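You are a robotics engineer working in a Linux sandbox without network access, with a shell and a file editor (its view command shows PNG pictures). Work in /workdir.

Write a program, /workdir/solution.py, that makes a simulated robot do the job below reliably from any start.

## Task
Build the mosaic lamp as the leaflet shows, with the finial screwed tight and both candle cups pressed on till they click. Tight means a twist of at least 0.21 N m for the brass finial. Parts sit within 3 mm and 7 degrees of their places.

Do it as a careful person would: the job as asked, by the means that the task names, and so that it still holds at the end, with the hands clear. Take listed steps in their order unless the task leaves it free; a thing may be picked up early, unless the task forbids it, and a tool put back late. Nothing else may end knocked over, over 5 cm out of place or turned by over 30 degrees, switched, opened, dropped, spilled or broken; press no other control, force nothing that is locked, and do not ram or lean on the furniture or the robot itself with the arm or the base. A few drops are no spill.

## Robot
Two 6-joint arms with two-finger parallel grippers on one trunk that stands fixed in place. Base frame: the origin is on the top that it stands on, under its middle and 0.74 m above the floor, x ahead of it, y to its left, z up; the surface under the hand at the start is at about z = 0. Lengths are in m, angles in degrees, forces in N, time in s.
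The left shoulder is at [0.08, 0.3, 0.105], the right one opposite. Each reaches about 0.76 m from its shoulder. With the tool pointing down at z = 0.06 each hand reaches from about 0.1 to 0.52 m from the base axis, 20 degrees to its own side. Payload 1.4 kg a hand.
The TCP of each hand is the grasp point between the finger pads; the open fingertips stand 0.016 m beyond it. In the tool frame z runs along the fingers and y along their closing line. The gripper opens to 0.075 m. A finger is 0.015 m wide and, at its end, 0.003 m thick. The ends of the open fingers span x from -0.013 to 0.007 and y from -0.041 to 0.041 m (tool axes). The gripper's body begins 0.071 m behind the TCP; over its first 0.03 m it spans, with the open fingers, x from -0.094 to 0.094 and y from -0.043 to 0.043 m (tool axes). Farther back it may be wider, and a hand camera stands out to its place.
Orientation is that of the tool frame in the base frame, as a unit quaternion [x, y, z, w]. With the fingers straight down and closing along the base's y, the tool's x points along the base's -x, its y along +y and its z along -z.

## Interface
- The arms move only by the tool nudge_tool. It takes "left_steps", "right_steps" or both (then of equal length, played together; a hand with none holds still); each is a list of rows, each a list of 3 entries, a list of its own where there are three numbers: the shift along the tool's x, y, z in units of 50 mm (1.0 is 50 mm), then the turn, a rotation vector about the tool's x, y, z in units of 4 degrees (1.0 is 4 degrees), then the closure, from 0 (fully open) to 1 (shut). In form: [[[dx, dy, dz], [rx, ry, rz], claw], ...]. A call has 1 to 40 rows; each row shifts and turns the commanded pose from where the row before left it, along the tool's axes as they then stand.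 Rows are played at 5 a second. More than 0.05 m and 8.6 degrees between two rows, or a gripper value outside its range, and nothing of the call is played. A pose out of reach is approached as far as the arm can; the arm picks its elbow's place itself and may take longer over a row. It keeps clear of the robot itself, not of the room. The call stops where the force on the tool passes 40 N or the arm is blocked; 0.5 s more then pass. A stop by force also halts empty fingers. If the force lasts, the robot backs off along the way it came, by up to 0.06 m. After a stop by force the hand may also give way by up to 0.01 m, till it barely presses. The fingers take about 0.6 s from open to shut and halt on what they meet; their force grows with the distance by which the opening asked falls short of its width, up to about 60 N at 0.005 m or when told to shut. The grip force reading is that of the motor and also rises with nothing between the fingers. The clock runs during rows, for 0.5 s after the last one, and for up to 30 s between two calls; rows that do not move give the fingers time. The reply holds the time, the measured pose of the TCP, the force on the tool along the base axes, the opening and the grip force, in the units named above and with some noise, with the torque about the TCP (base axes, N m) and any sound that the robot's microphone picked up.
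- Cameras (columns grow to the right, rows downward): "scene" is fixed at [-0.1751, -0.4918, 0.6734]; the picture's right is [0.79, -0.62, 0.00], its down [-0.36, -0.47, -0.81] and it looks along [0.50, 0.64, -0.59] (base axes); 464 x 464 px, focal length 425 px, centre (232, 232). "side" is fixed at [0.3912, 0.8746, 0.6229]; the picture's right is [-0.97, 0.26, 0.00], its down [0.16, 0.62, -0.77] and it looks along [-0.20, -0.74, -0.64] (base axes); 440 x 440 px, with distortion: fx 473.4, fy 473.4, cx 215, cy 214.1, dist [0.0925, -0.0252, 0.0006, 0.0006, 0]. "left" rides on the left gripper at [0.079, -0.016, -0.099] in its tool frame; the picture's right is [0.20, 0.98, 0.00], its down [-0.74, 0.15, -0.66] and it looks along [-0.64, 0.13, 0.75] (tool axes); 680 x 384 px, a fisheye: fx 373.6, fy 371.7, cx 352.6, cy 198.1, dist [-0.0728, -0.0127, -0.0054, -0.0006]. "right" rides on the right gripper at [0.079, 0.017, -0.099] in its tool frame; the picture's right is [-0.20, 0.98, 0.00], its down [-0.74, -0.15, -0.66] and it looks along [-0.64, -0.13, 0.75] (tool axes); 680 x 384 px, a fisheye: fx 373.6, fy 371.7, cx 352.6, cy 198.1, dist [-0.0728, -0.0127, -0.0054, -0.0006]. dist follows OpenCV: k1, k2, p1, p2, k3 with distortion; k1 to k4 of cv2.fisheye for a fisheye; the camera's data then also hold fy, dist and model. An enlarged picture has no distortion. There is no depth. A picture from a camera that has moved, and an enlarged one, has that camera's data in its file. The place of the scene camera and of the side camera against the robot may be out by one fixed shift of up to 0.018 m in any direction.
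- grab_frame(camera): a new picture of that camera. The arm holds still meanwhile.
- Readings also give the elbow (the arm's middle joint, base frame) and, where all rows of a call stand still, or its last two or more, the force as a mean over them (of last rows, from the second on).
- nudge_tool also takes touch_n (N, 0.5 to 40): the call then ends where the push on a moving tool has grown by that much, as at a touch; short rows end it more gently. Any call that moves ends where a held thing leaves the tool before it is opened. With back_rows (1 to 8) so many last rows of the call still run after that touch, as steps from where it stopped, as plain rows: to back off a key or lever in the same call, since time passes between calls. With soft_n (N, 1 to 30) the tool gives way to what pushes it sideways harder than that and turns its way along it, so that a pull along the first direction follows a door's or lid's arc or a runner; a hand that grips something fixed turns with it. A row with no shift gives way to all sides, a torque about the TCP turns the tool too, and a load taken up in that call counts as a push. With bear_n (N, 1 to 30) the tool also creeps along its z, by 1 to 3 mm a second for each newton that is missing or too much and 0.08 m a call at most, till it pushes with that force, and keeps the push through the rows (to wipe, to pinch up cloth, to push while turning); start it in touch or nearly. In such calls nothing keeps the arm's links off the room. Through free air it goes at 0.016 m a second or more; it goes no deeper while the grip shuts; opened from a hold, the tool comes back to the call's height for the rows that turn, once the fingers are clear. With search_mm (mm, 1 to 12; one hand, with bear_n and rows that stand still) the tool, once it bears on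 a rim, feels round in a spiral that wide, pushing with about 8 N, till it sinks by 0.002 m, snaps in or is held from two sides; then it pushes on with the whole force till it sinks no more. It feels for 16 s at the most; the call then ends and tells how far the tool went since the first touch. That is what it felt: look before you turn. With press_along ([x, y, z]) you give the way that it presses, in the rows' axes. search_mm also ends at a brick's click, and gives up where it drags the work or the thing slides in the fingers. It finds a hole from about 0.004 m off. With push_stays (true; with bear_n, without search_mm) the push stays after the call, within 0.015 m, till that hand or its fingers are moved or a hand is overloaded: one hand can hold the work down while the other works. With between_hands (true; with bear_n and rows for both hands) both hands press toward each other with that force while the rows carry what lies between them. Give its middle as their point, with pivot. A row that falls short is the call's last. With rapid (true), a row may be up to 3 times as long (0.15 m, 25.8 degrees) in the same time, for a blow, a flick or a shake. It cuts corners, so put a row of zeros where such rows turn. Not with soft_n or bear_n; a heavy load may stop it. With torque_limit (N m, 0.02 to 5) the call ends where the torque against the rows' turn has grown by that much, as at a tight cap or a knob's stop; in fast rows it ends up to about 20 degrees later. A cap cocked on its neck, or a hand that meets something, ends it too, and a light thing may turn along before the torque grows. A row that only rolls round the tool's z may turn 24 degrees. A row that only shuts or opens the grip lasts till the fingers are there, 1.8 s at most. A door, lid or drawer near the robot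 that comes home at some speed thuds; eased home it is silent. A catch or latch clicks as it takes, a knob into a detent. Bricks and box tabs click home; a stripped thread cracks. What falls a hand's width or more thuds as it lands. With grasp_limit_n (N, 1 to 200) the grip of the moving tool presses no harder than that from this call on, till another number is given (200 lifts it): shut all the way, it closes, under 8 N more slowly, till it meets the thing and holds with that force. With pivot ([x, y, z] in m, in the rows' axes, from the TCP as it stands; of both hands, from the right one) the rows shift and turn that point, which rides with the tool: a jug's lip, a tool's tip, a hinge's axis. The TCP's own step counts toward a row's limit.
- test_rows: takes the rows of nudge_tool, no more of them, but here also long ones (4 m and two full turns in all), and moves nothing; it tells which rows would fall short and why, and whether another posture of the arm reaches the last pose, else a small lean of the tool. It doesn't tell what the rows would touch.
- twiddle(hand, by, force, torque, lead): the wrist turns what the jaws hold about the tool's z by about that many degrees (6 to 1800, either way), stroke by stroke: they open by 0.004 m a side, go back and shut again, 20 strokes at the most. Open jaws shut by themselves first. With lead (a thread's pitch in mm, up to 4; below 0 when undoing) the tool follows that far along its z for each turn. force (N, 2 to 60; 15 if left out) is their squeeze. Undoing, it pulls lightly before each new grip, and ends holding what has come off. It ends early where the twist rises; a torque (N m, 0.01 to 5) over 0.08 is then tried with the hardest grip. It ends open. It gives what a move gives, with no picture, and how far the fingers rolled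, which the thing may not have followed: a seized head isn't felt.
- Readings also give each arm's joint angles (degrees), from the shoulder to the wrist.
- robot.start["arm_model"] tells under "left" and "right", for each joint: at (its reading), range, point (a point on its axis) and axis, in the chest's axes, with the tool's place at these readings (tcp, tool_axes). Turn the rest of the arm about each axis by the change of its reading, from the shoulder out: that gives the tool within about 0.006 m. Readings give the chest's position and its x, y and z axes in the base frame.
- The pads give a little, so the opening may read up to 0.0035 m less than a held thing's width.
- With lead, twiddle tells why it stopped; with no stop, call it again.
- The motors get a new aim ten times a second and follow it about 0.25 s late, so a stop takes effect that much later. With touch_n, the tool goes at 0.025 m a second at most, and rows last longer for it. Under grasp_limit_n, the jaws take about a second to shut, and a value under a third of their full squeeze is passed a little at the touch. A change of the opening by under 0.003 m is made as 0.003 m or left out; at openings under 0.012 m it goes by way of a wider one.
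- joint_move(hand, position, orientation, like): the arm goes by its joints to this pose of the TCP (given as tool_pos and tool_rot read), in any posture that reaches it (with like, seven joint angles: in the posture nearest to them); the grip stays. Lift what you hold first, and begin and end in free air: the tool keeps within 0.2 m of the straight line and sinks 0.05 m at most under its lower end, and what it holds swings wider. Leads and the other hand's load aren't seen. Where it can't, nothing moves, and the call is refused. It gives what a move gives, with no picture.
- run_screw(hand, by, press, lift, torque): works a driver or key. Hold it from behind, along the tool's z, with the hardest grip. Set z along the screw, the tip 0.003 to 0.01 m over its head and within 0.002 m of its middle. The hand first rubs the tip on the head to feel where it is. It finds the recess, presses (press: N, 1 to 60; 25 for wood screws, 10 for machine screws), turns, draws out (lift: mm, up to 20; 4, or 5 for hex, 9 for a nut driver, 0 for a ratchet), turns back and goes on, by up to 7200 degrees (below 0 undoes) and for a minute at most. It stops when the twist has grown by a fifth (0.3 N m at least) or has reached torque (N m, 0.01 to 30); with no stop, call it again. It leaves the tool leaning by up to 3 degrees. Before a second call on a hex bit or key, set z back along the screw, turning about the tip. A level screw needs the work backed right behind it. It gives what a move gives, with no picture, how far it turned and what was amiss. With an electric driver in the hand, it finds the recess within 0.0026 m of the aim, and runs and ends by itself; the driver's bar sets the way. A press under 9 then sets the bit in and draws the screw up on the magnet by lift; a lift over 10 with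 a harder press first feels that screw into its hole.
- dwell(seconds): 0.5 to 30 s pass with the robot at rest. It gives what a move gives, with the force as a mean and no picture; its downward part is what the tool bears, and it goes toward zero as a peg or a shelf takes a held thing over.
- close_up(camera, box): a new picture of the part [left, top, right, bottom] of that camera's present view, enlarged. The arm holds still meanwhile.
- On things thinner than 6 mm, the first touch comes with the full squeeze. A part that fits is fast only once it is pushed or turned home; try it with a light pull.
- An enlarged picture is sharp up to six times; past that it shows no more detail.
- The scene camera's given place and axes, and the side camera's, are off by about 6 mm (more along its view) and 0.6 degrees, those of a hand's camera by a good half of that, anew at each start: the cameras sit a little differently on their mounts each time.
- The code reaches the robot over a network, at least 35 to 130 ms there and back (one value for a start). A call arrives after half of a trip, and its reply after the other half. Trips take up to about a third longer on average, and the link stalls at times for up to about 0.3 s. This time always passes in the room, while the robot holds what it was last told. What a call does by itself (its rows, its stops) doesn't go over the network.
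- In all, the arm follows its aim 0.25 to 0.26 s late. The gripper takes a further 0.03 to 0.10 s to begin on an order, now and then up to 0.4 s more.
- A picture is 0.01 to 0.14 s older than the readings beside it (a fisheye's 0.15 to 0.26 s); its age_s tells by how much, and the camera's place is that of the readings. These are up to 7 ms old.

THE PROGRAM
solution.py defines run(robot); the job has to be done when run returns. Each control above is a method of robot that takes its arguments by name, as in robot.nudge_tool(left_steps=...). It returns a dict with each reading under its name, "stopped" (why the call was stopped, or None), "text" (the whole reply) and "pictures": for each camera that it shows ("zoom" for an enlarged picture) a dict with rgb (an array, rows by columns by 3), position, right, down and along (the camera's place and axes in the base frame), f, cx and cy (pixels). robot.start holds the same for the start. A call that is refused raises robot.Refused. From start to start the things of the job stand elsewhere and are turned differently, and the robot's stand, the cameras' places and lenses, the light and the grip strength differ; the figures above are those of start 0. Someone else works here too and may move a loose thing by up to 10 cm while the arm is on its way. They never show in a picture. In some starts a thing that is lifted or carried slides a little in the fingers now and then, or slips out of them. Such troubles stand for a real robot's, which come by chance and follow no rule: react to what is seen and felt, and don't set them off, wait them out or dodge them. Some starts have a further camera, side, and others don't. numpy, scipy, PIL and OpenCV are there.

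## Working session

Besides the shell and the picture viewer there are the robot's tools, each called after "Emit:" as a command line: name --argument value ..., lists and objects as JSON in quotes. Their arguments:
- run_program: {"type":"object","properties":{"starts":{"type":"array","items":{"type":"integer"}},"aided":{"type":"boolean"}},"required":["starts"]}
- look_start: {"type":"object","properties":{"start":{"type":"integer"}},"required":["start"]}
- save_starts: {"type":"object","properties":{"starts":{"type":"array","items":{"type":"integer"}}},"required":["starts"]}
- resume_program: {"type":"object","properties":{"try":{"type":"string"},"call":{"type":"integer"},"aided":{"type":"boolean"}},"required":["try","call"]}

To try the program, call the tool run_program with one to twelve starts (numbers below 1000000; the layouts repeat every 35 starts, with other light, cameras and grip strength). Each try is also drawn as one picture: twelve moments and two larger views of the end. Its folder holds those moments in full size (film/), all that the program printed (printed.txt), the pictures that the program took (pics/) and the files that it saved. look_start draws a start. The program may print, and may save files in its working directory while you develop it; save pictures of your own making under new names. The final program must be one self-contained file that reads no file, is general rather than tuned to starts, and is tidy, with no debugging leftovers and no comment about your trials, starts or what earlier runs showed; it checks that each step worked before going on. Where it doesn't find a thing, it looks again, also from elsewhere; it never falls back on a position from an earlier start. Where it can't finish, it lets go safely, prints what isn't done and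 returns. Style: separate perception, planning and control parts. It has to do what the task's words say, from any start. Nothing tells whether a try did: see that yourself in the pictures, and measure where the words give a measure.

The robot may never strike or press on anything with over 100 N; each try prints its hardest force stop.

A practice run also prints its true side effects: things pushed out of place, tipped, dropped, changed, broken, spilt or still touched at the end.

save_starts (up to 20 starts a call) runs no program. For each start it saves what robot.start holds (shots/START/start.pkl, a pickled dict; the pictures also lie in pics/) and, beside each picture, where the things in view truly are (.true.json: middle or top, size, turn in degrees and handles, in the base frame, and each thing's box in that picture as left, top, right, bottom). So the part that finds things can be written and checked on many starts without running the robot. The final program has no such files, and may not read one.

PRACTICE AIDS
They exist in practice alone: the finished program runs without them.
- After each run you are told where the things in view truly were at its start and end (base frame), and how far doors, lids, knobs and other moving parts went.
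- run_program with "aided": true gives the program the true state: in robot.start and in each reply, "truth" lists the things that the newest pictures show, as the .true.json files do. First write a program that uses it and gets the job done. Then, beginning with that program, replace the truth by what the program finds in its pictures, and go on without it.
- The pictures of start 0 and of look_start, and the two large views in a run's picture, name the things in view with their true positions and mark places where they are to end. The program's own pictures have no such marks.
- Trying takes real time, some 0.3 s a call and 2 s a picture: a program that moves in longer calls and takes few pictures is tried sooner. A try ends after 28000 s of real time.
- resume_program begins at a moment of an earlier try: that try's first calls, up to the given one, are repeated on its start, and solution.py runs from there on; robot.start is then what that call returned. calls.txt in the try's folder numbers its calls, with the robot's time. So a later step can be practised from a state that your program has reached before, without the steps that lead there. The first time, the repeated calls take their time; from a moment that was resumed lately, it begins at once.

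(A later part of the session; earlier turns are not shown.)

Emit:
run_program --starts '[3,0,11,21,25]' --aided true

```text
start 3: the program ran to its end; ended at 180 s after 113 calls; force stops 0; side effects: none; picture: runs/017_start3/film.png
truly, at the start (base frame, m): brass bell middle [0.335, 0.27, 0.02], turned -90.0 degrees; blue eye bead middle [0.185, 0.19, 0.021], turned -90.0 degrees; brass collar middle [0.335, 0.11, 0.01], turned -90.0 degrees; two-armed bracket middle [0.26, 0.195, 0.016], turned -90.0 degrees; red bead middle [0.185, 0.275, 0.016], turned -90.0 degrees; votive candle middle [0.272, -0.281, 0.02], turned 46.0 degrees; mosaic shade middle [0.34, -0.28, 0.039], turned -90.0 degrees; votive candle middle [0.239, -0.393, 0.02], turned -175.0 degrees; mosaic shade middle [0.34, -0.39, 0.039], turned -90.0 degrees; brass finial middle [0.185, 0.11, 0.024], turned 90.0 degrees; candle cup middle [0.178, -0.28, 0.018], turned 90.0 degrees; candle cup middle [0.178, -0.39, 0.018], turned 90.0 degrees; yellow t-shirt middle [0.335, 0.434, 0.035], its own corners (two of the hem, then the upper outer ends) [[0.356, 0.344, 0.014], [0.369, 0.429, 0.002], [0.407, 0.504, 0.001], [0.245, 0.395, 0.004]], the middle of its top edge [0.294, 0.52, 0.004], 22% lying open; green shade tray middle [0.26, -0.335, 0.007], turned -90.0 degrees; green stem tray middle [0.26, 0.195, 0.007], turned -90.0 degrees; lamp leaflet middle [0.526, -0.119, 0.133], turned -91.0 degrees
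truly, at the end (base frame, m): brass bell middle [0.335, 0.27, 0.02], turned -90.0 degrees; blue eye bead middle [0.185, 0.19, 0.021], turned -90.0 degrees; brass collar middle [0.335, 0.11, 0.01], turned -90.0 degrees; two-armed bracket middle [0.26, 0.195, 0.016], turned -90.0 degrees; red bead middle [0.185, 0.275, 0.016], turned -90.0 degrees; votive candle middle [0.272, -0.281, 0.02], turned 46.0 degrees; mosaic shade middle [0.34, -0.28, 0.039], turned -90.0 degrees; votive candle middle [0.239, -0.393, 0.02], turned -175.0 degrees; mosaic shade middle [0.34, -0.39, 0.039], turned -90.0 degrees; brass finial middle [0.185, 0.11, 0.024], turned 90.0 degrees; candle cup middle [0.178, -0.28, 0.018], turned 90.0 degrees; candle cup middle [0.178, -0.39, 0.018], turned 90.0 degrees; yellow t-shirt middle [0.335, 0.434, 0.035], its own corners (two of the hem, then the upper outer ends) [[0.356, 0.344, 0.014], [0.369, 0.429, 0.002], [0.407, 0.504, 0.001], [0.245, 0.395, 0.004]], the middle of its top edge [0.294, 0.52, 0.004], 22% lying open; lamp foot middle [0.285, -0.07, 0.08], turned -90.0 degrees; lamp leaflet middle [0.526, -0.119, 0.133], turned -91.0 degrees; green stem tray middle [0.26, 0.195, 0.007], turned -90.0 degrees
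job.survey(); sc=job.scene
                    ~~~~~~~~~~^^
  File "solution.py", line 1889, in survey
    self.search(part)
    ~~~~~~~~~~~^^^^^^
  File "solution.py", line 1907, in search
    raise failure(f"the {part.kind} is nowhere to be seen")
<run_path>.Trouble: the cup is nowhere to be seen
 | real 330 s

start 0: the program ran to its end; ended at 1185 s after 558 calls; force stops 0; side effects: none; picture: runs/017_start0/film.png
truly, at the start (base frame, m): brass bell middle [0.381, 0.508, 0.02], turned -87.0 degrees; blue eye bead middle [0.235, 0.42, 0.021], turned -87.0 degrees; brass collar middle [0.389, 0.348, 0.01], turned -87.0 degrees; two-armed bracket middle [0.321, 0.413, 0.016], turned -91.0 degrees; red bead middle [0.231, 0.505, 0.016], turned -87.0 degrees; votive candle middle [0.308, -0.03, 0.02], turned -90.0 degrees; mosaic shade middle [0.39, -0.03, 0.039], turned -90.0 degrees; votive candle middle [0.312, -0.099, 0.02], turned 174.0 degrees; mosaic shade middle [0.39, -0.14, 0.039], turned -90.0 degrees; brass finial middle [0.24, 0.34, 0.024], turned 93.0 degrees; candle cup middle [0.228, -0.03, 0.018], turned 90.0 degrees; candle cup middle [0.228, -0.14, 0.018], turned 90.0 degrees; orange napkin middle [0.369, -0.317, 0.018], its own corners [[0.377, -0.298, 0.001], [0.471, -0.343, 0.001], [0.281, -0.307, 0.04], [0.233, -0.303, 0.001]], 22% lying open; lamp foot middle [0.335, 0.18, 0.08], turned -90.0 degrees; green stem tray middle [0.31, 0.429, 0.007], turned -87.0 degrees; lamp leaflet middle [0.575, 0.172, 0.133], turned -94.0 degrees
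truly, at the end (base frame, m): brass bell middle [0.381, 0.508, 0.02], turned -87.0 degrees; blue eye bead middle [0.236, 0.419, 0.021], turned -113.0 degrees; brass collar middle [0.39, 0.348, 0.01], turned -87.0 degrees; two-armed bracket middle [0.321, 0.413, 0.016], turned -91.0 degrees; red bead middle [0.232, 0.505, 0.016], turned -152.0 degrees; votive candle middle [0.308, -0.03, 0.02], turned -90.0 degrees; mosaic shade middle [0.39, -0.031, 0.039], turned 117.0 degrees; votive candle middle [0.317, -0.095, 0.02], turned 68.0 degrees; mosaic shade middle [0.39, -0.14, 0.039], turned -90.0 degrees; brass finial middle [0.245, 0.374, 0.015], turned -144.0 degrees; candle cup middle [0.203, -0.039, 0.018], turned 31.0 degrees; candle cup middle [0.228, -0.14, 0.018], turned 89.0 degrees; green stem tray middle [0.31, 0.429, 0.007], turned -87.0 degrees; orange napkin middle [0.369, -0.317, 0.018], its own corners [[0.377, -0.298, 0.001], [0.471, -0.343, 0.001], [0.281, -0.307, 0.04], [0.233, -0.303, 0.001]], 22% lying open; lamp foot middle [0.335, 0.18, 0.08], turned -90.0 degrees; yellow t-shirt middle [0.385, 0.684, 0.035], its own corners (two of the hem, then the upper outer ends) [[0.406, 0.594, 0.014], [0.419, 0.679, 0.002], [0.457, 0.754, 0.001], [0.295, 0.645, 0.004]], the middle of its top edge [0.344, 0.77, 0.004], 22% lying open
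[557 1170s] found red bead [231.1 506.5  15.8] 0.2334 [232, 505, 4, -152, 180] | real 2142 s

start 11: the program ran to its end; ended at 973 s after 472 calls; force stops 0; side effects: none; picture: runs/017_start11/film.png
truly, at the start (base frame, m): brass bell middle [0.335, 0.27, 0.02], turned -90.0 degrees; blue eye bead middle [0.185, 0.19, 0.021], turned -90.0 degrees; brass collar middle [0.335, 0.11, 0.01], turned -90.0 degrees; two-armed bracket middle [0.26, 0.195, 0.016], turned -90.0 degrees; red bead middle [0.185, 0.275, 0.016], turned -90.0 degrees; votive candle middle [0.25, -0.311, 0.02], turned -164.0 degrees; mosaic shade middle [0.349, -0.284, 0.039], turned -90.0 degrees; votive candle middle [0.282, -0.37, 0.02], turned -156.0 degrees; mosaic shade middle [0.348, -0.394, 0.039], turned -90.0 degrees; brass finial middle [0.185, 0.11, 0.024], turned 90.0 degrees; candle cup middle [0.187, -0.284, 0.018], turned 90.0 degrees; candle cup middle [0.186, -0.394, 0.018], turned 90.0 degrees; yellow t-shirt middle [0.335, 0.434, 0.035], its own corners (two of the hem, then the upper outer ends) [[0.356, 0.344, 0.014], [0.369, 0.429, 0.002], [0.407, 0.504, 0.001], [0.245, 0.395, 0.004]], the middle of its top edge [0.294, 0.52, 0.004], 22% lying open; green shade tray middle [0.269, -0.339, 0.007], turned -90.0 degrees; green stem tray middle [0.26, 0.195, 0.007], turned -90.0 degrees; lamp leaflet middle [0.537, -0.103, 0.133], turned -93.0 degrees
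truly, at the end (base frame, m): brass bell middle [0.335, 0.27, 0.02], turned -90.0 degrees; blue eye bead middle [0.184, 0.189, 0.021], turned -98.0 degrees; brass collar middle [0.335, 0.11, 0.01], turned -90.0 degrees; two-armed bracket middle [0.259, 0.2, 0.016], turned -90.0 degrees; red bead middle [0.167, 0.22, 0.019], turned -39.0 degrees; votive candle middle [0.252, -0.311, 0.02], turned -163.0 degrees; mosaic shade middle [0.349, -0.286, 0.039], turned 148.0 degrees; votive candle middle [0.28, -0.37, 0.02], turned -68.0 degrees; mosaic shade middle [0.353, -0.364, 0.039], turned -95.0 degrees; brass finial middle [0.159, 0.107, 0.018], turned -93.0 degrees; candle cup middle [0.208, -0.278, 0.018], turned -121.0 degrees; candle cup middle [0.186, -0.394, 0.018], turned 90.0 degrees; green shade tray middle [0.269, -0.339, 0.007], turned -90.0 degrees; yellow t-shirt middle [0.335, 0.434, 0.035], its own corners (two of the hem, then the upper outer ends) [[0.356, 0.344, 0.014], [0.369, 0.429, 0.002], [0.407, 0.504, 0.001], [0.245, 0.395, 0.004]], the middle of its top edge [0.294, 0.52, 0.004], 22% lying open; orange napkin middle [0.319, -0.567, 0.018], its own corners [[0.327, -0.548, 0.001], [0.421, -0.593, 0.001], [0.231, -0.557, 0.04], [0.183, -0.553, 0.001]], 22% lying open; green stem tray middle [0.26, 0.195, 0.007], turned -90.0 degrees
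[469 966s] TEXT heard: thud | real 1961 s

start 21: the program ran to its end; ended at 915 s after 441 calls; force stops 0; side effects: none; picture: runs/017_start21/film.png
truly, at the start (base frame, m): brass bell middle [0.335, 0.27, 0.02], turned -90.0 degrees; blue eye bead middle [0.185, 0.19, 0.021], turned -90.0 degrees; brass collar middle [0.335, 0.11, 0.01], turned -90.0 degrees; two-armed bracket middle [0.26, 0.195, 0.016], turned -90.0 degrees; red bead middle [0.185, 0.275, 0.016], turned -90.0 degrees; votive candle middle [0.249, -0.283, 0.02], turned 77.0 degrees; mosaic shade middle [0.333, -0.235, 0.039], turned -87.0 degrees; votive candle middle [0.257, -0.349, 0.02], turned -87.0 degrees; mosaic shade middle [0.339, -0.345, 0.039], turned -87.0 degrees; brass finial middle [0.185, 0.11, 0.024], turned 90.0 degrees; candle cup middle [0.171, -0.243, 0.018], turned 93.0 degrees; candle cup middle [0.177, -0.353, 0.018], turned 93.0 degrees; yellow t-shirt middle [0.335, 0.434, 0.035], its own corners (two of the hem, then the upper outer ends) [[0.356, 0.344, 0.014], [0.369, 0.429, 0.002], [0.407, 0.504, 0.001], [0.245, 0.395, 0.004]], the middle of its top edge [0.294, 0.52, 0.004], 22% lying open; green shade tray middle [0.256, -0.294, 0.007], turned -87.0 degrees; green stem tray middle [0.26, 0.195, 0.007], turned -90.0 degrees; lamp foot middle [0.285, -0.07, 0.08], turned -90.0 degrees
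truly, at the end (base frame, m): brass bell middle [0.325, 0.27, 0.02], turned -90.0 degrees; blue eye bead middle [0.185, 0.191, 0.021], turned 148.0 degrees; brass collar middle [0.335, 0.11, 0.01], turned -90.0 degrees; two-armed bracket middle [0.26, 0.195, 0.016], turned -90.0 degrees; red bead middle [0.187, 0.275, 0.016], turned -90.0 degrees; votive candle middle [0.244, -0.255, 0.022], turned -150.0 degrees; mosaic shade middle [0.333, -0.235, 0.039], turned -87.0 degrees; votive candle middle [0.257, -0.349, 0.02], turned -87.0 degrees; mosaic shade middle [0.338, -0.345, 0.039], turned 138.0 degrees; brass finial middle [0.202, 0.138, 0.015], turned 104.0 degrees; candle cup middle [0.171, -0.243, 0.018], turned 93.0 degrees; candle cup middle [0.177, -0.343, 0.018], turned -117.0 degrees; yellow t-shirt middle [0.335, 0.434, 0.035], its own corners (two of the hem, then the upper outer ends) [[0.356, 0.344, 0.014], [0.369, 0.429, 0.002], [0.407, 0.504, 0.001], [0.245, 0.395, 0.004]], the middle of its top edge [0.294, 0.52, 0.004], 22% lying open; green shade tray middle [0.256, -0.294, 0.007], turned -87.0 degrees; orange napkin middle [0.319, -0.567, 0.018], its own corners [[0.327, -0.548, 0.001], [0.421, -0.593, 0.001], [0.231, -0.557, 0.04], [0.183, -0.553, 0.001]], 22% lying open; green stem tray middle [0.26, 0.195, 0.007], turned -90.0 degrees
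[437 906s] TROUBLE a pose is out of the left arm's reach | real 1834 s

start 25: the program ran to its end; ended at 890 s after 423 calls; force stops 0; side effects: none; picture: runs/017_start25/film.png
truly, at the start (base frame, m): brass bell middle [0.385, 0.52, 0.02], turned -90.0 degrees; blue eye bead middle [0.235, 0.44, 0.021], turned -90.0 degrees; brass collar middle [0.385, 0.36, 0.01], turned -90.0 degrees; two-armed bracket middle [0.31, 0.445, 0.016], turned -90.0 degrees; red bead middle [0.235, 0.525, 0.016], turned -90.0 degrees; votive candle middle [0.309, -0.031, 0.02], turned -90.0 degrees; mosaic shade middle [0.391, -0.031, 0.039], turned -90.0 degrees; votive candle middle [0.298, -0.13, 0.02], turned 145.0 degrees; mosaic shade middle [0.391, -0.141, 0.039], turned -90.0 degrees; brass finial middle [0.235, 0.36, 0.024], turned 90.0 degrees; candle cup middle [0.229, -0.031, 0.018], turned 90.0 degrees; candle cup middle [0.229, -0.141, 0.018], turned 90.0 degrees; orange napkin middle [0.369, -0.317, 0.018], its own corners [[0.377, -0.298, 0.001], [0.471, -0.343, 0.001], [0.281, -0.307, 0.04], [0.233, -0.303, 0.001]], 22% lying open; lamp foot middle [0.335, 0.18, 0.08], turned -90.0 degrees; green stem tray middle [0.31, 0.445, 0.007], turned -90.0 degrees; lamp leaflet middle [0.553, 0.151, 0.133], turned -88.0 degrees
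truly, at the end (base frame, m): brass bell middle [0.385, 0.52, 0.02], turned -90.0 degrees; blue eye bead middle [0.236, 0.439, 0.021], turned 47.0 degrees; brass collar middle [0.385, 0.36, 0.01], turned -90.0 degrees; two-armed bracket middle [0.31, 0.444, 0.016], turned -90.0 degrees; red bead middle [0.235, 0.525, 0.016], turned -133.0 degrees; votive candle middle [0.309, -0.031, 0.02], turned -90.0 degrees; mosaic shade middle [0.39, -0.03, 0.039], turned 123.0 degrees; votive candle middle [0.275, -0.108, 0.022], turned -111.0 degrees; mosaic shade middle [0.391, -0.141, 0.039], turned -90.0 degrees; brass finial middle [0.235, 0.359, 0.024], turned 101.0 degrees; candle cup middle [0.203, -0.022, 0.018], turned -175.0 degrees; candle cup middle [0.229, -0.141, 0.018], turned 90.0 degrees; green stem tray middle [0.31, 0.445, 0.007], turned -90.0 degrees; orange napkin middle [0.369, -0.317, 0.018], its own corners [[0.377, -0.298, 0.001], [0.471, -0.343, 0.001], [0.281, -0.307, 0.04], [0.233, -0.303, 0.001]], 22% lying open; lamp foot middle [0.335, 0.18, 0.08], turned -90.0 degrees; yellow t-shirt middle [0.385, 0.684, 0.035], its own corners (two of the hem, then the upper outer ends) [[0.406, 0.594, 0.014], [0.419, 0.679, 0.002], [0.457, 0.754, 0.001], [0.295, 0.645, 0.004]], the middle of its top edge [0.344, 0.77, 0.004], 22% lying open
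[422 872s] found red bead [226.4 527.6  15.6] 0.2684 [235, 525, 4, -133, 180] | real 1741 s
```

```bash
cd /workdir && ls && wc -l src/*.py && cat dev/say.sh && dev/say.sh 017_start3 "TEXT every\|confirm\|lowered" | cut -c1-220 | head -70
```

```text
dev
pics
runs
shots
solution.py
src
src_v1
src_v2
src_v3
start0
tools
view
    24 src/00_head.py
   142 src/10_geometry.py
   151 src/20_shapes.py
    73 src/21_parts.py
   187 src/30_vision.py
    89 src/31_search.py
   146 src/35_map.py
   297 src/38_scene.py
   336 src/50_plan.py
   199 src/60_control.py
   155 src/65_skills.py
   441 src/80_job.py
  2240 total
#!/bin/bash
# say.sh RUN [grep -v pattern]
grep -v "^ ${2:+\|$2}" /workdir/runs/$1/say.txt | sed 's/  */ /g; s/, /,/g; s/\[ /[/g; s/ \]/]/g; s/\. / /g; s/\.\]/]/g; s/ [0-9]*s\]/]/' | cut -c1-200
[84] scene foot:[268.7 -76.8 -0.1] bell:[322.1 263.6 3.9] blue bead:[171.8 184.4 3.9] collar:[320.4 103.5 4.1] bracket:[246.3 188.8 4.1] red bead:[172.3 269.4 4.2] finial:[170.5 104.3 3.9] cup:None cu
[84] left off [-0 0 0.2 3.3 -0.8 3.6] base [1.5 -1 -3.9] [-0.2 -0.9 -0] mount [-0 -0.7 -2.5]
[84] right off [0 0.3 0.2 -0.4 -2 -0.7] base [0 0.5 -3] [0.4 0.8 0] mount [0.2 0.9 -1.2]
[113] EXC Traceback (most recent call last):
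<run_path>.Trouble: the cup is nowhere to be seen
```

```bash
cd /workdir && cat src/80_job.py
```

```text
# ======================================================================================
# The job
# ======================================================================================

ATTEMPTS = 8
BRACKET_LEAD = 0.8 * DEG      # tightening the finial drags the bracket round by about this


class Job:
    def __init__(self, robot):
        self.scene = Scene(KINDS)
        reply = robot.dwell(seconds=1.0)
        self.arms = {hand: Arm(robot, hand, self.scene.estimate, reply) for hand in HANDS}
        self.arm = self.arms["left"]      # the arm at work; the other one keeps out of its way
        self.tried = []                   # the tool poses of all grasps so far
        self.missed = set()               # parts that have been searched for in vain
        self.trusted = {self.scene.foot}  # parts that need not show while one is put on them

    # ---- getting about ----

    def go(self, hand, joints):
        """Brings an arm to a posture over whatever is in the way, the other arm parked."""
        for other in self.arms.values():
            if other.hand != hand:
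                self.park(other)
        self.arm = self.arms[hand]
        self.travel(self.arm, joints)

    def travel(self, arm, joints):
        load = apply(arm.grip, arm.part.shape.hull) if arm.part else None
        route = Room(self.scene).route(arm.hand, arm.aim, joints, Body(arm.opening, load))
        if route is None:
            dev_say("NOWAY", arm.hand, arm.aim / DEG, joints / DEG)  #DEV
            raise NoWay(f"the {arm.hand} arm has no free way")
        arm.view, arm.trim = None, arm.trim / 2
        arm.follow(route, 0.025 if arm.part else 0.04)

    def park(self, arm):
        if abs(arm.aim - posture(arm.hand, PARKED)).max() > 3 * DEG:
            self.travel(arm, posture(arm.hand, PARKED))

    def hover(self, hand, tool, height=0.0):
        joints = self.scene.estimate.joints(hand, moved(tool, UP * height))
        if joint_room(joints) < -DEG:
            raise Trouble(f"a pose is out of the {hand} arm's reach")
        self.go(hand, joints)

    def tour(self, outlooks):
        """Goes to those hands' postures that there is a free way to, giving the arm at each."""
        for hand, joints in outlooks:
            try:
                self.go(hand, joints)
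            except NoWay:
                continue
            yield self.arm

    # ---- finding the parts ----

    def scan(self, parts, height):
        """Looks for parts from where the arm is, checking each find in a close-up."""
        scene, look = self.scene, self.arm.look()
        scene.calibrate(look)
        missing = set()
        for part in sorted(parts, key=lambda part: -part.shape.radius):
            if part.kind in missing or not scene.is_wanted(look, part):
                continue
            if not any(scene.confirm(self.arm.look(apply(at, part.shape.hull)), part, at, height)
                       for at in scene.candidates(look, part)[:2]):
                missing.add(part.kind)
        return look

    def survey(self):
        """Looks the table over with both hands, finding the parts and calibrating the arms."""
        scene, looks = self.scene, []
        for hand in HANDS:
            outlooks = [(hand, posture(hand, degrees)) for degrees in SURVEY]
            for number, arm in enumerate(self.tour(outlooks)):
                if number < 3:
                    scene.calibrate_fingers(arm.look(), arm.opening)
                looks.append(self.scan(scene.parts, 0.5 * MM))
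        for look in looks:
            scene.calibrate(look)
        for part in scene.known():
            if sum(part in look.sighted for look in looks) < 2:
                part.mark = part.home = None
        scene.work_area = [scene.place(part)[:3, 3] for part in scene.known()]
        dev_scene(self)  #DEV
        for part in scene.parts:
            if not part.mark:
                self.search(part)

    def search(self, part):
        """Looks for a part from where the arm is, and then from all over."""
        scene, part.mark = self.scene, None
        may_have_fallen = part.home and part is not scene.foot and not part.shape.turn_period
        outlooks = plan_search(Room(scene), self.arm.hand, part.last_place)
        for _ in chain([self.arm], self.tour(outlooks)):
            look = self.scan([part], 3 * MM)
            if may_have_fallen:
                self.examine(look, part)
            if part.mark and self.is_real(part):
                scene.work_area.append(scene.place(part)[:3, 3])
                dev_say("found", part.kind, apply(scene.place(part), part.shape.middle) / MM, tilt_of(scene.place(part)) / DEG, dev_truth(part.kind, scene.place(part)))  #DEV
                return
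            part.mark = None
        failure = DeadEnd if part in self.missed else Trouble
        self.missed.add(part)
        raise failure(f"the {part.kind} is nowhere to be seen")

    def examine(self, look, part):
        """Makes out how a part stands or lies, from several sides, where a look seems to show it."""
        scene, shape = self.scene, part.shape
        points = [apply(scene.place(part), shape.middle)] if part.mark else []
        around, part.mark = SIDES * np.hypot(shape.radius, shape.height / 2), None
        for point in points or scene.fallen_places(look, part):
            if poses := scene.fallen_poses(self.arm.look(point + around), part, point):
                point = apply(poses[0], shape.middle)
                scene.obstacles.append(point + around)
                looks = list(self.close_ups(point + around))
                scene.obstacles.pop()
                poses += [at for look in looks[1:] for at in scene.fallen_poses(look, part, point)]
                return scene.settle(looks, part, poses)

    def is_real(self, part):
        """Checks from elsewhere that a find beyond the other parts is not a mere drawing."""
        room, at = Room(self.scene), self.scene.place(part)
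        return room.contains(at[:3, 3]) or any(
            self.scene.follow(arm.look(apply(at, part.shape.hull)), part, 2 * MM)
            for arm in self.tour(islice(plan_views(room, at[:3, 3], WIDE_VIEW), 2)))

    def close_ups(self, points):
        """Gives close-ups of points: from where the arm is if it sees them, then from elsewhere."""
        if self.arm.sees(points):
            yield self.arm.look(points)
        for arm in self.tour(plan_views(Room(self.scene), points.mean(0), CLOSE_VIEW)):
            self.scene.calibrate(arm.look())
            yield arm.look(points)

    def find_lamp(self):
        """Finds the foot anew, and with it all that is built on it."""
        scene = self.scene
        before = scene.foot.mark and scene.place(scene.foot)
        self.search(scene.foot)
        for part in scene.known():
            if part.built_in and part is not scene.foot:
                shift = (scene.place(scene.foot) - before)[:3, 3] * [1, 1, 0]
                scene.assume(part, moved(scene.place(part), shift), 2 * MM, MM, 0.5 * DEG)

    def measure_stem(self):
        """Finds how the square stem is turned, as the mean of what several looks show."""
        shoulder = self.scene.place(self.scene.foot) @ pose(UP * SHOULDER_HEIGHT)
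        scores, yaws = np.transpose([self.scene.measure_stem(look) for look
                                     in self.close_ups(apply(shoulder, SHOULDER.solids[0].hull))])
        if scores.max() < GOOD_SCORE:
            raise Trouble("the square stem is not to be made out")
        self.scene.stem_yaw = np.angle(scores ** 8 @ np.exp(4j * yaws)) / 4

    def target(self, step):
        """The upright pose in which a step's part is to rest."""
        base = self.scene.place(self.scene.parts[step.base])
        return pose(apply(base, np.array([step.x, 0, step.entry]) * MM) - UP * step.rise,
                    UP * (self.scene.stem_yaw + 90 * DEG + BRACKET_LEAD))

    # ---- taking a part ----

    def take(self, part, hand, tool, height):
        """Grasps a part with the tool at this pose, after a last look from a height above."""
        scene, expected = self.scene, self.scene.place(part)
        self.tried.append(tool)
        self.hover(hand, tool, height)
        arm = self.arm
        if not scene.follow(arm.look(apply(expected, part.shape.hull)), part, 4 * MM):
            part.mark = None
            raise Trouble(f"the {part.kind} is not where it was")
        tool = scene.place(part) @ inverse(expected) @ tool
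        arm.open(clear_opening(part.kind))
        arm.sink(moved(tool, UP * 4 * MM), 2)
        arm.glide(tool, 3 * MM)
        if height_over(arm, tool) > 4 * MM:
            scene.obstacles.append(beside_fingertips(tool, arm.opening))
            raise Trouble(f"the fingers met something beside the {part.kind}")
        arm.shut(HOLDS[part.kind].force)
        grip, part.mark = inverse(arm.tool) @ scene.place(part), None
        dev_say("shut", arm.opening, difference(arm.tool, tool) * DEV_UNITS)  #DEV
        if abs(arm.opening - HOLDS[part.kind].width * MM + 2 * MM) > 5 * MM:
            raise Trouble(f"the fingers did not close on the {part.kind}")
        grip[1, 3] = 0
        arm.part, arm.grip = part, grip

    def choose(self, part, tilts, source, lift, target, rise):
        """The best plan (see plan_transfers) that the robot can follow, if possible with a
        grasp unlike those tried before; None if there is none."""
        def was_tried(plan):
            return any(length(difference(plan.pick, tool) / ([0.015] * 3 + [15 * DEG] * 3)) < 1
                       for tool in self.tried)

        plans = plan_transfers(Room(self.scene, part), part.kind, tilts, source, lift, target, rise)
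        return next((plan for plan in sorted(plans, key=was_tried)
                     if self.arms[plan.hand].clears_body(plan.pick, lift)), None)

    def take_anyhow(self, part, height, *tilt_choices):
        """Grasps a part in the easiest way, with no regard to where it goes."""
        at = self.scene.place(part)
        for tilts in tilt_choices:
            if plan := self.choose(part, tilts, at, height, at, height):
                dev_say("anyhow", part.kind, *plan.dbg)  #DEV
                return self.take(part, plan.hand, plan.pick, height)
        raise Trouble(f"no hand can reach the {part.kind}")

    def plan(self, step, source):
        part = self.scene.parts[step.part]
        return self.choose(part, tilts_for(part.kind), source, PICK_HOVER, self.target(step), step.hover)

    def set_aside(self, step):
        """Sets the held part down where a part has stood, and from where it can be built in."""
        scene, arm, part = self.scene, self.arm, self.arm.part
        spots = plan_setting_down(Room(scene), arm.hand, part.kind, arm.grip, scene.free_spots(part))
        if not spots:
            raise Trouble(f"there is no room to set the {part.kind} down")
        spot = next((spot for spot in spots if self.plan(step, part.shape.standing(spot))), spots[0])
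        dev_say("aside", spot[:3, 3] / MM, tilt_of(spot) / DEG)  #DEV
        self.hover(arm.hand, spot @ inverse(arm.grip), SET_HOVER)
        arm.sink(moved(spot, UP * 0.012), 2)
        lower(arm, moved(spot, -UP * 2 * MM))
        scene.assume(part, part.shape.standing(arm.pose), 2 * MM, 1.5 * MM, 0.3 * DEG)
        part.last_place = spot[:3, 3]
        self.let_go(PICK_HOVER)

    def fetch(self, step):
        """Brings a step's part from the table to above its place, by way of a new grip if need be."""
        scene, part = self.scene, self.scene.parts[step.part]
        for _ in range(4):
            if plan := self.plan(step, scene.place(part)):
                break
            was_lying = tilt_of(scene.place(part)) > STANDING_TILT
            self.take_anyhow(part, PICK_HOVER, *ANY_TILTS)
            self.arm.rise(PICK_HOVER)
            self.set_aside(step)
            if was_lying:
                self.search(part)
        else:
            raise Trouble(f"no hand can bring the {part.kind} to its place")
        dev_say("plan", part.kind, *plan.dbg)  #DEV
        self.take(part, plan.hand, plan.pick, PICK_HOVER)
        self.arm.rise(PICK_HOVER)
        self.hover(plan.hand, plan.place, step.hover)

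    # ---- putting it in its place ----

    def line_up(self, step):
        """Looks at the held part above its base, to learn just where the two are."""
        scene, arm, part = self.scene, self.arm, self.arm.part
        base = scene.parts[step.base]
        before = self.target(step)  #DEV
        if base.kind == "bracket":
            seat = self.target(step.base_step)
            scene.assume(base, pose(seat[:3, 3], UP * yaw_of(scene.place(base))),
                         0.5 * MM, 0.4 * MM, 0.2 * DEG)
        overview = arm.look()
        scene.calibrate(overview)
        look = arm.look(np.vstack([apply(at, part.shape.solids[0].hull)
                                   for at in (arm.pose, self.target(step))]))
        grip = scene.measure_grip(look, part, arm.grip)
        if grip is None:
            raise Trouble(f"the {part.kind} does not sit in the fingers as it should")
        dev_say("grip", difference(grip, arm.grip) * DEV_UNITS, "opening", arm.opening)  #DEV
        arm.grip = grip
        scene.follow(look, base, MM)
        dev_say("base", base in look.sighted, [p.kind for p in overview.sighted if p.built_in], (self.target(step) - before)[:3, 3] / MM, "from foot", (self.target(step) - scene.place(scene.foot))[:3, 3] / MM)  #DEV
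        sighted = overview.sighted | look.sighted
        if base not in sighted | self.trusted or not any(seen.built_in for seen in sighted):
            raise Trouble(f"the {base.kind} is not where it was")

    def seat(self, step):
        """The step's target, turned as nearly like the held part as its shape allows."""
        target, held = self.target(step), self.arm.pose
        period = self.arm.part.shape.turn_period
        turn = wrap(yaw_of(target) - yaw_of(held), period) if period else 0
        return pose(target[:3, 3], UP * (yaw_of(held) + turn))

    def join(self, step):
        """Brings the held part home, from above its place or from part of the way."""
        arm, kind = self.arm, self.arm.part.kind
        if height_over(arm, self.target(step)) > step.rise + 5 * MM:
            self.line_up(step)
            arm.sink(moved(self.seat(step), UP * (step.rise + 3 * MM)), 4)
            dev_say("above", difference(arm.pose, moved(self.seat(step), UP * (step.rise + 3 * MM))) * DEV_UNITS)  #DEV
        seat, arm.heard = self.seat(step), ""
        slide_on(arm, moved(seat, UP * LOOSE_HEIGHT.get(kind, 0)))
        if kind == "cup":
            press_home(arm, seat)
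        elif kind == "finial":
            screwing = Screwing(arm, seat, turning_range(
                Room(self.scene), arm.hand, seat, arm.grip, step.rise, clear_opening(kind)))
            screwing.run_down()
            screwing.tighten()

    def let_go(self, rise):
        """Opens the fingers and draws the hand straight up."""
        if self.arm.part:
            self.arm.release()
        self.arm.rise(rise)
        self.arm.open(OPEN)

    def find_on_lamp(self, step, height=0.0, sigma=4 * MM):
        """Looks for a step's part about this high over its seat; a second look follows
        where the first one leaves a doubt.  Tells whether it rests in its place."""
        scene, part = self.scene, self.scene.parts[step.part]
        guess, sightings = moved(self.target(step), UP * height), 0
        scene.assume(part, guess, 1.2 * MM, sigma, 3 * DEG)
        for look in self.close_ups(apply(guess, part.shape.hull)):
            sightings += scene.follow(look, part, 2 * MM)
            scene.calibrate(look)
            dev_say("placed", sightings, difference(scene.place(part), self.target(step)) * DEV_UNITS, dev_truth(part.kind, guess))  #DEV
            if sightings == 2 or sightings and self.is_seated(step):
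                break
        if not sightings:
            part.mark = None
        return self.is_seated(step)

    def is_seated(self, step):
        part = self.scene.parts[step.part]
        if not part.mark:
            return False
        at = inverse(self.target(step)) @ self.scene.place(part)
        return length(at[:2, 3]) < 4 * MM and abs(at[2, 3]) < 2.8 * MM and tilt_of(at) < 4.5 * DEG

    def leave(self, step):
        """Lets go of the part on the lamp; tells whether it rests in its place."""
        height = height_over(self.arm, self.target(step))
        self.let_go(step.hover - height)
        if height > 2 * SEATED:
            return self.find_on_lamp(step, height)
        return self.find_on_lamp(step, sigma=MM)

    def true_up(self, step):
        """Turns the bracket to the middle of its play on the square stem."""
        part = self.scene.parts[step.part]
        for _ in range(2):
            skew = wrap(yaw_of(self.scene.place(part)) - yaw_of(self.target(step)), np.pi)
            if abs(skew) > 1.3 * DEG:
                self.take_anyhow(part, step.hover, TILTS)
                self.arm.glide(under_part(self.arm, self.seat(step)))
                if not self.leave(step):
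                    raise Trouble(f"the {part.kind} did not stay in its place")

    # ---- a step as a whole ----

    def build(self, step):
        """One attempt at a step, from wherever its part is now."""
        scene, part = self.scene, self.scene.parts[step.part]
        if not scene.foot.mark:
            self.find_lamp()
        if not self.arm.part:
            if self.is_seated(step) and part.kind != "finial":
                return
            if part.kind == "bracket":
                self.measure_stem()
            if not part.mark:
                self.search(part)
            if part in scene.on_table():
                self.fetch(step)
            else:
                height = max(step.hover - (scene.place(part) - self.target(step))[2, 3], SET_HOVER)
                self.take_anyhow(part, height, tilts_for(part.kind))
                draw_off(self.arm, height)
        self.join(step)
        if not self.leave(step):
            raise Trouble(f"the {part.kind} does not rest in its place")
        if part.kind == "bracket":
            self.true_up(step)

    def recover(self, step, afresh):
        """Gets clear after a failed attempt.  With afresh, a held part goes back on the table."""
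        arm, part = self.arm, self.scene.parts[step.part]
        offset = (arm.pose - self.target(step))[:3, 3] if self.scene.foot.mark else np.ones(3)
        is_over_lamp = length(offset[:2]) < 0.03
        if arm.part and arm.closure < 1:
            arm.release()
        if not arm.part:
            if arm.closure:
                arm.open(clear_opening(part.kind))
                self.let_go(step.hover + HOLDS[part.kind].pinch * MM - offset[2]
                            if is_over_lamp else PICK_HOVER)
            if (is_over_lamp or afresh) and self.scene.foot.mark and not part.mark:
                self.find_on_lamp(step)
        elif is_over_lamp and not draw_off(arm, step.hover - offset[2]):
            self.leave(step)
        elif afresh or not is_over_lamp:
            self.set_aside(step)
            self.search(part)
            self.find_lamp()
            if step.base_step:
                self.recheck(step.base_step)

    def recheck(self, step):
        """Makes sure that an earlier step still holds, and does it again if it doesn't."""
        part = self.scene.parts[step.part]
        part.built_in = self.find_on_lamp(step)
        if not part.built_in:
            self.carry_out(step)
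        self.trusted.add(part)

    def carry_out(self, step):
        for attempt in range(ATTEMPTS):
            try:
                if attempt:
                    self.recover(step, afresh=attempt % 2 == 0)
                self.build(step)
                self.scene.parts[step.part].built_in = True
                return
            except Trouble as trouble:
                print(f"Attempt {attempt + 1} at the {KINDS[step.part]} failed: {trouble}.")
                dev_say("TROUBLE", trouble, dev_truth(KINDS[step.part], self.arm.tool))  #DEV
        self.recover(step, afresh=True)
        raise DeadEnd(f"the {KINDS[step.part]} cannot be built in")

    def withdraw(self):
        """Brings the hands clear; what is still held is first set down where it is."""
        if self.arm.part:
            lower(self.arm, moved(self.arm.pose, -UP * self.arm.pose[2, 3]))
            self.let_go(PICK_HOVER)
        for arm in self.arms.values():
            self.park(arm)


def run(robot):
    job = Job(robot)
    try:
        job.survey()
        for step in STEPS:
            dev_checkpoint(job, step)  #DEV
            job.carry_out(step)
        print("The lamp is built.")
    except (Trouble, DeadEnd) as trouble:
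        missing = ", ".join(part.kind for part in job.scene.parts if not part.built_in)
        print(f"Stopped, as {trouble}.  Not built in: {missing}.")
    try:
        job.withdraw()
    except Trouble as trouble:
        print(f"The hands are not parked, as {trouble}.")
```

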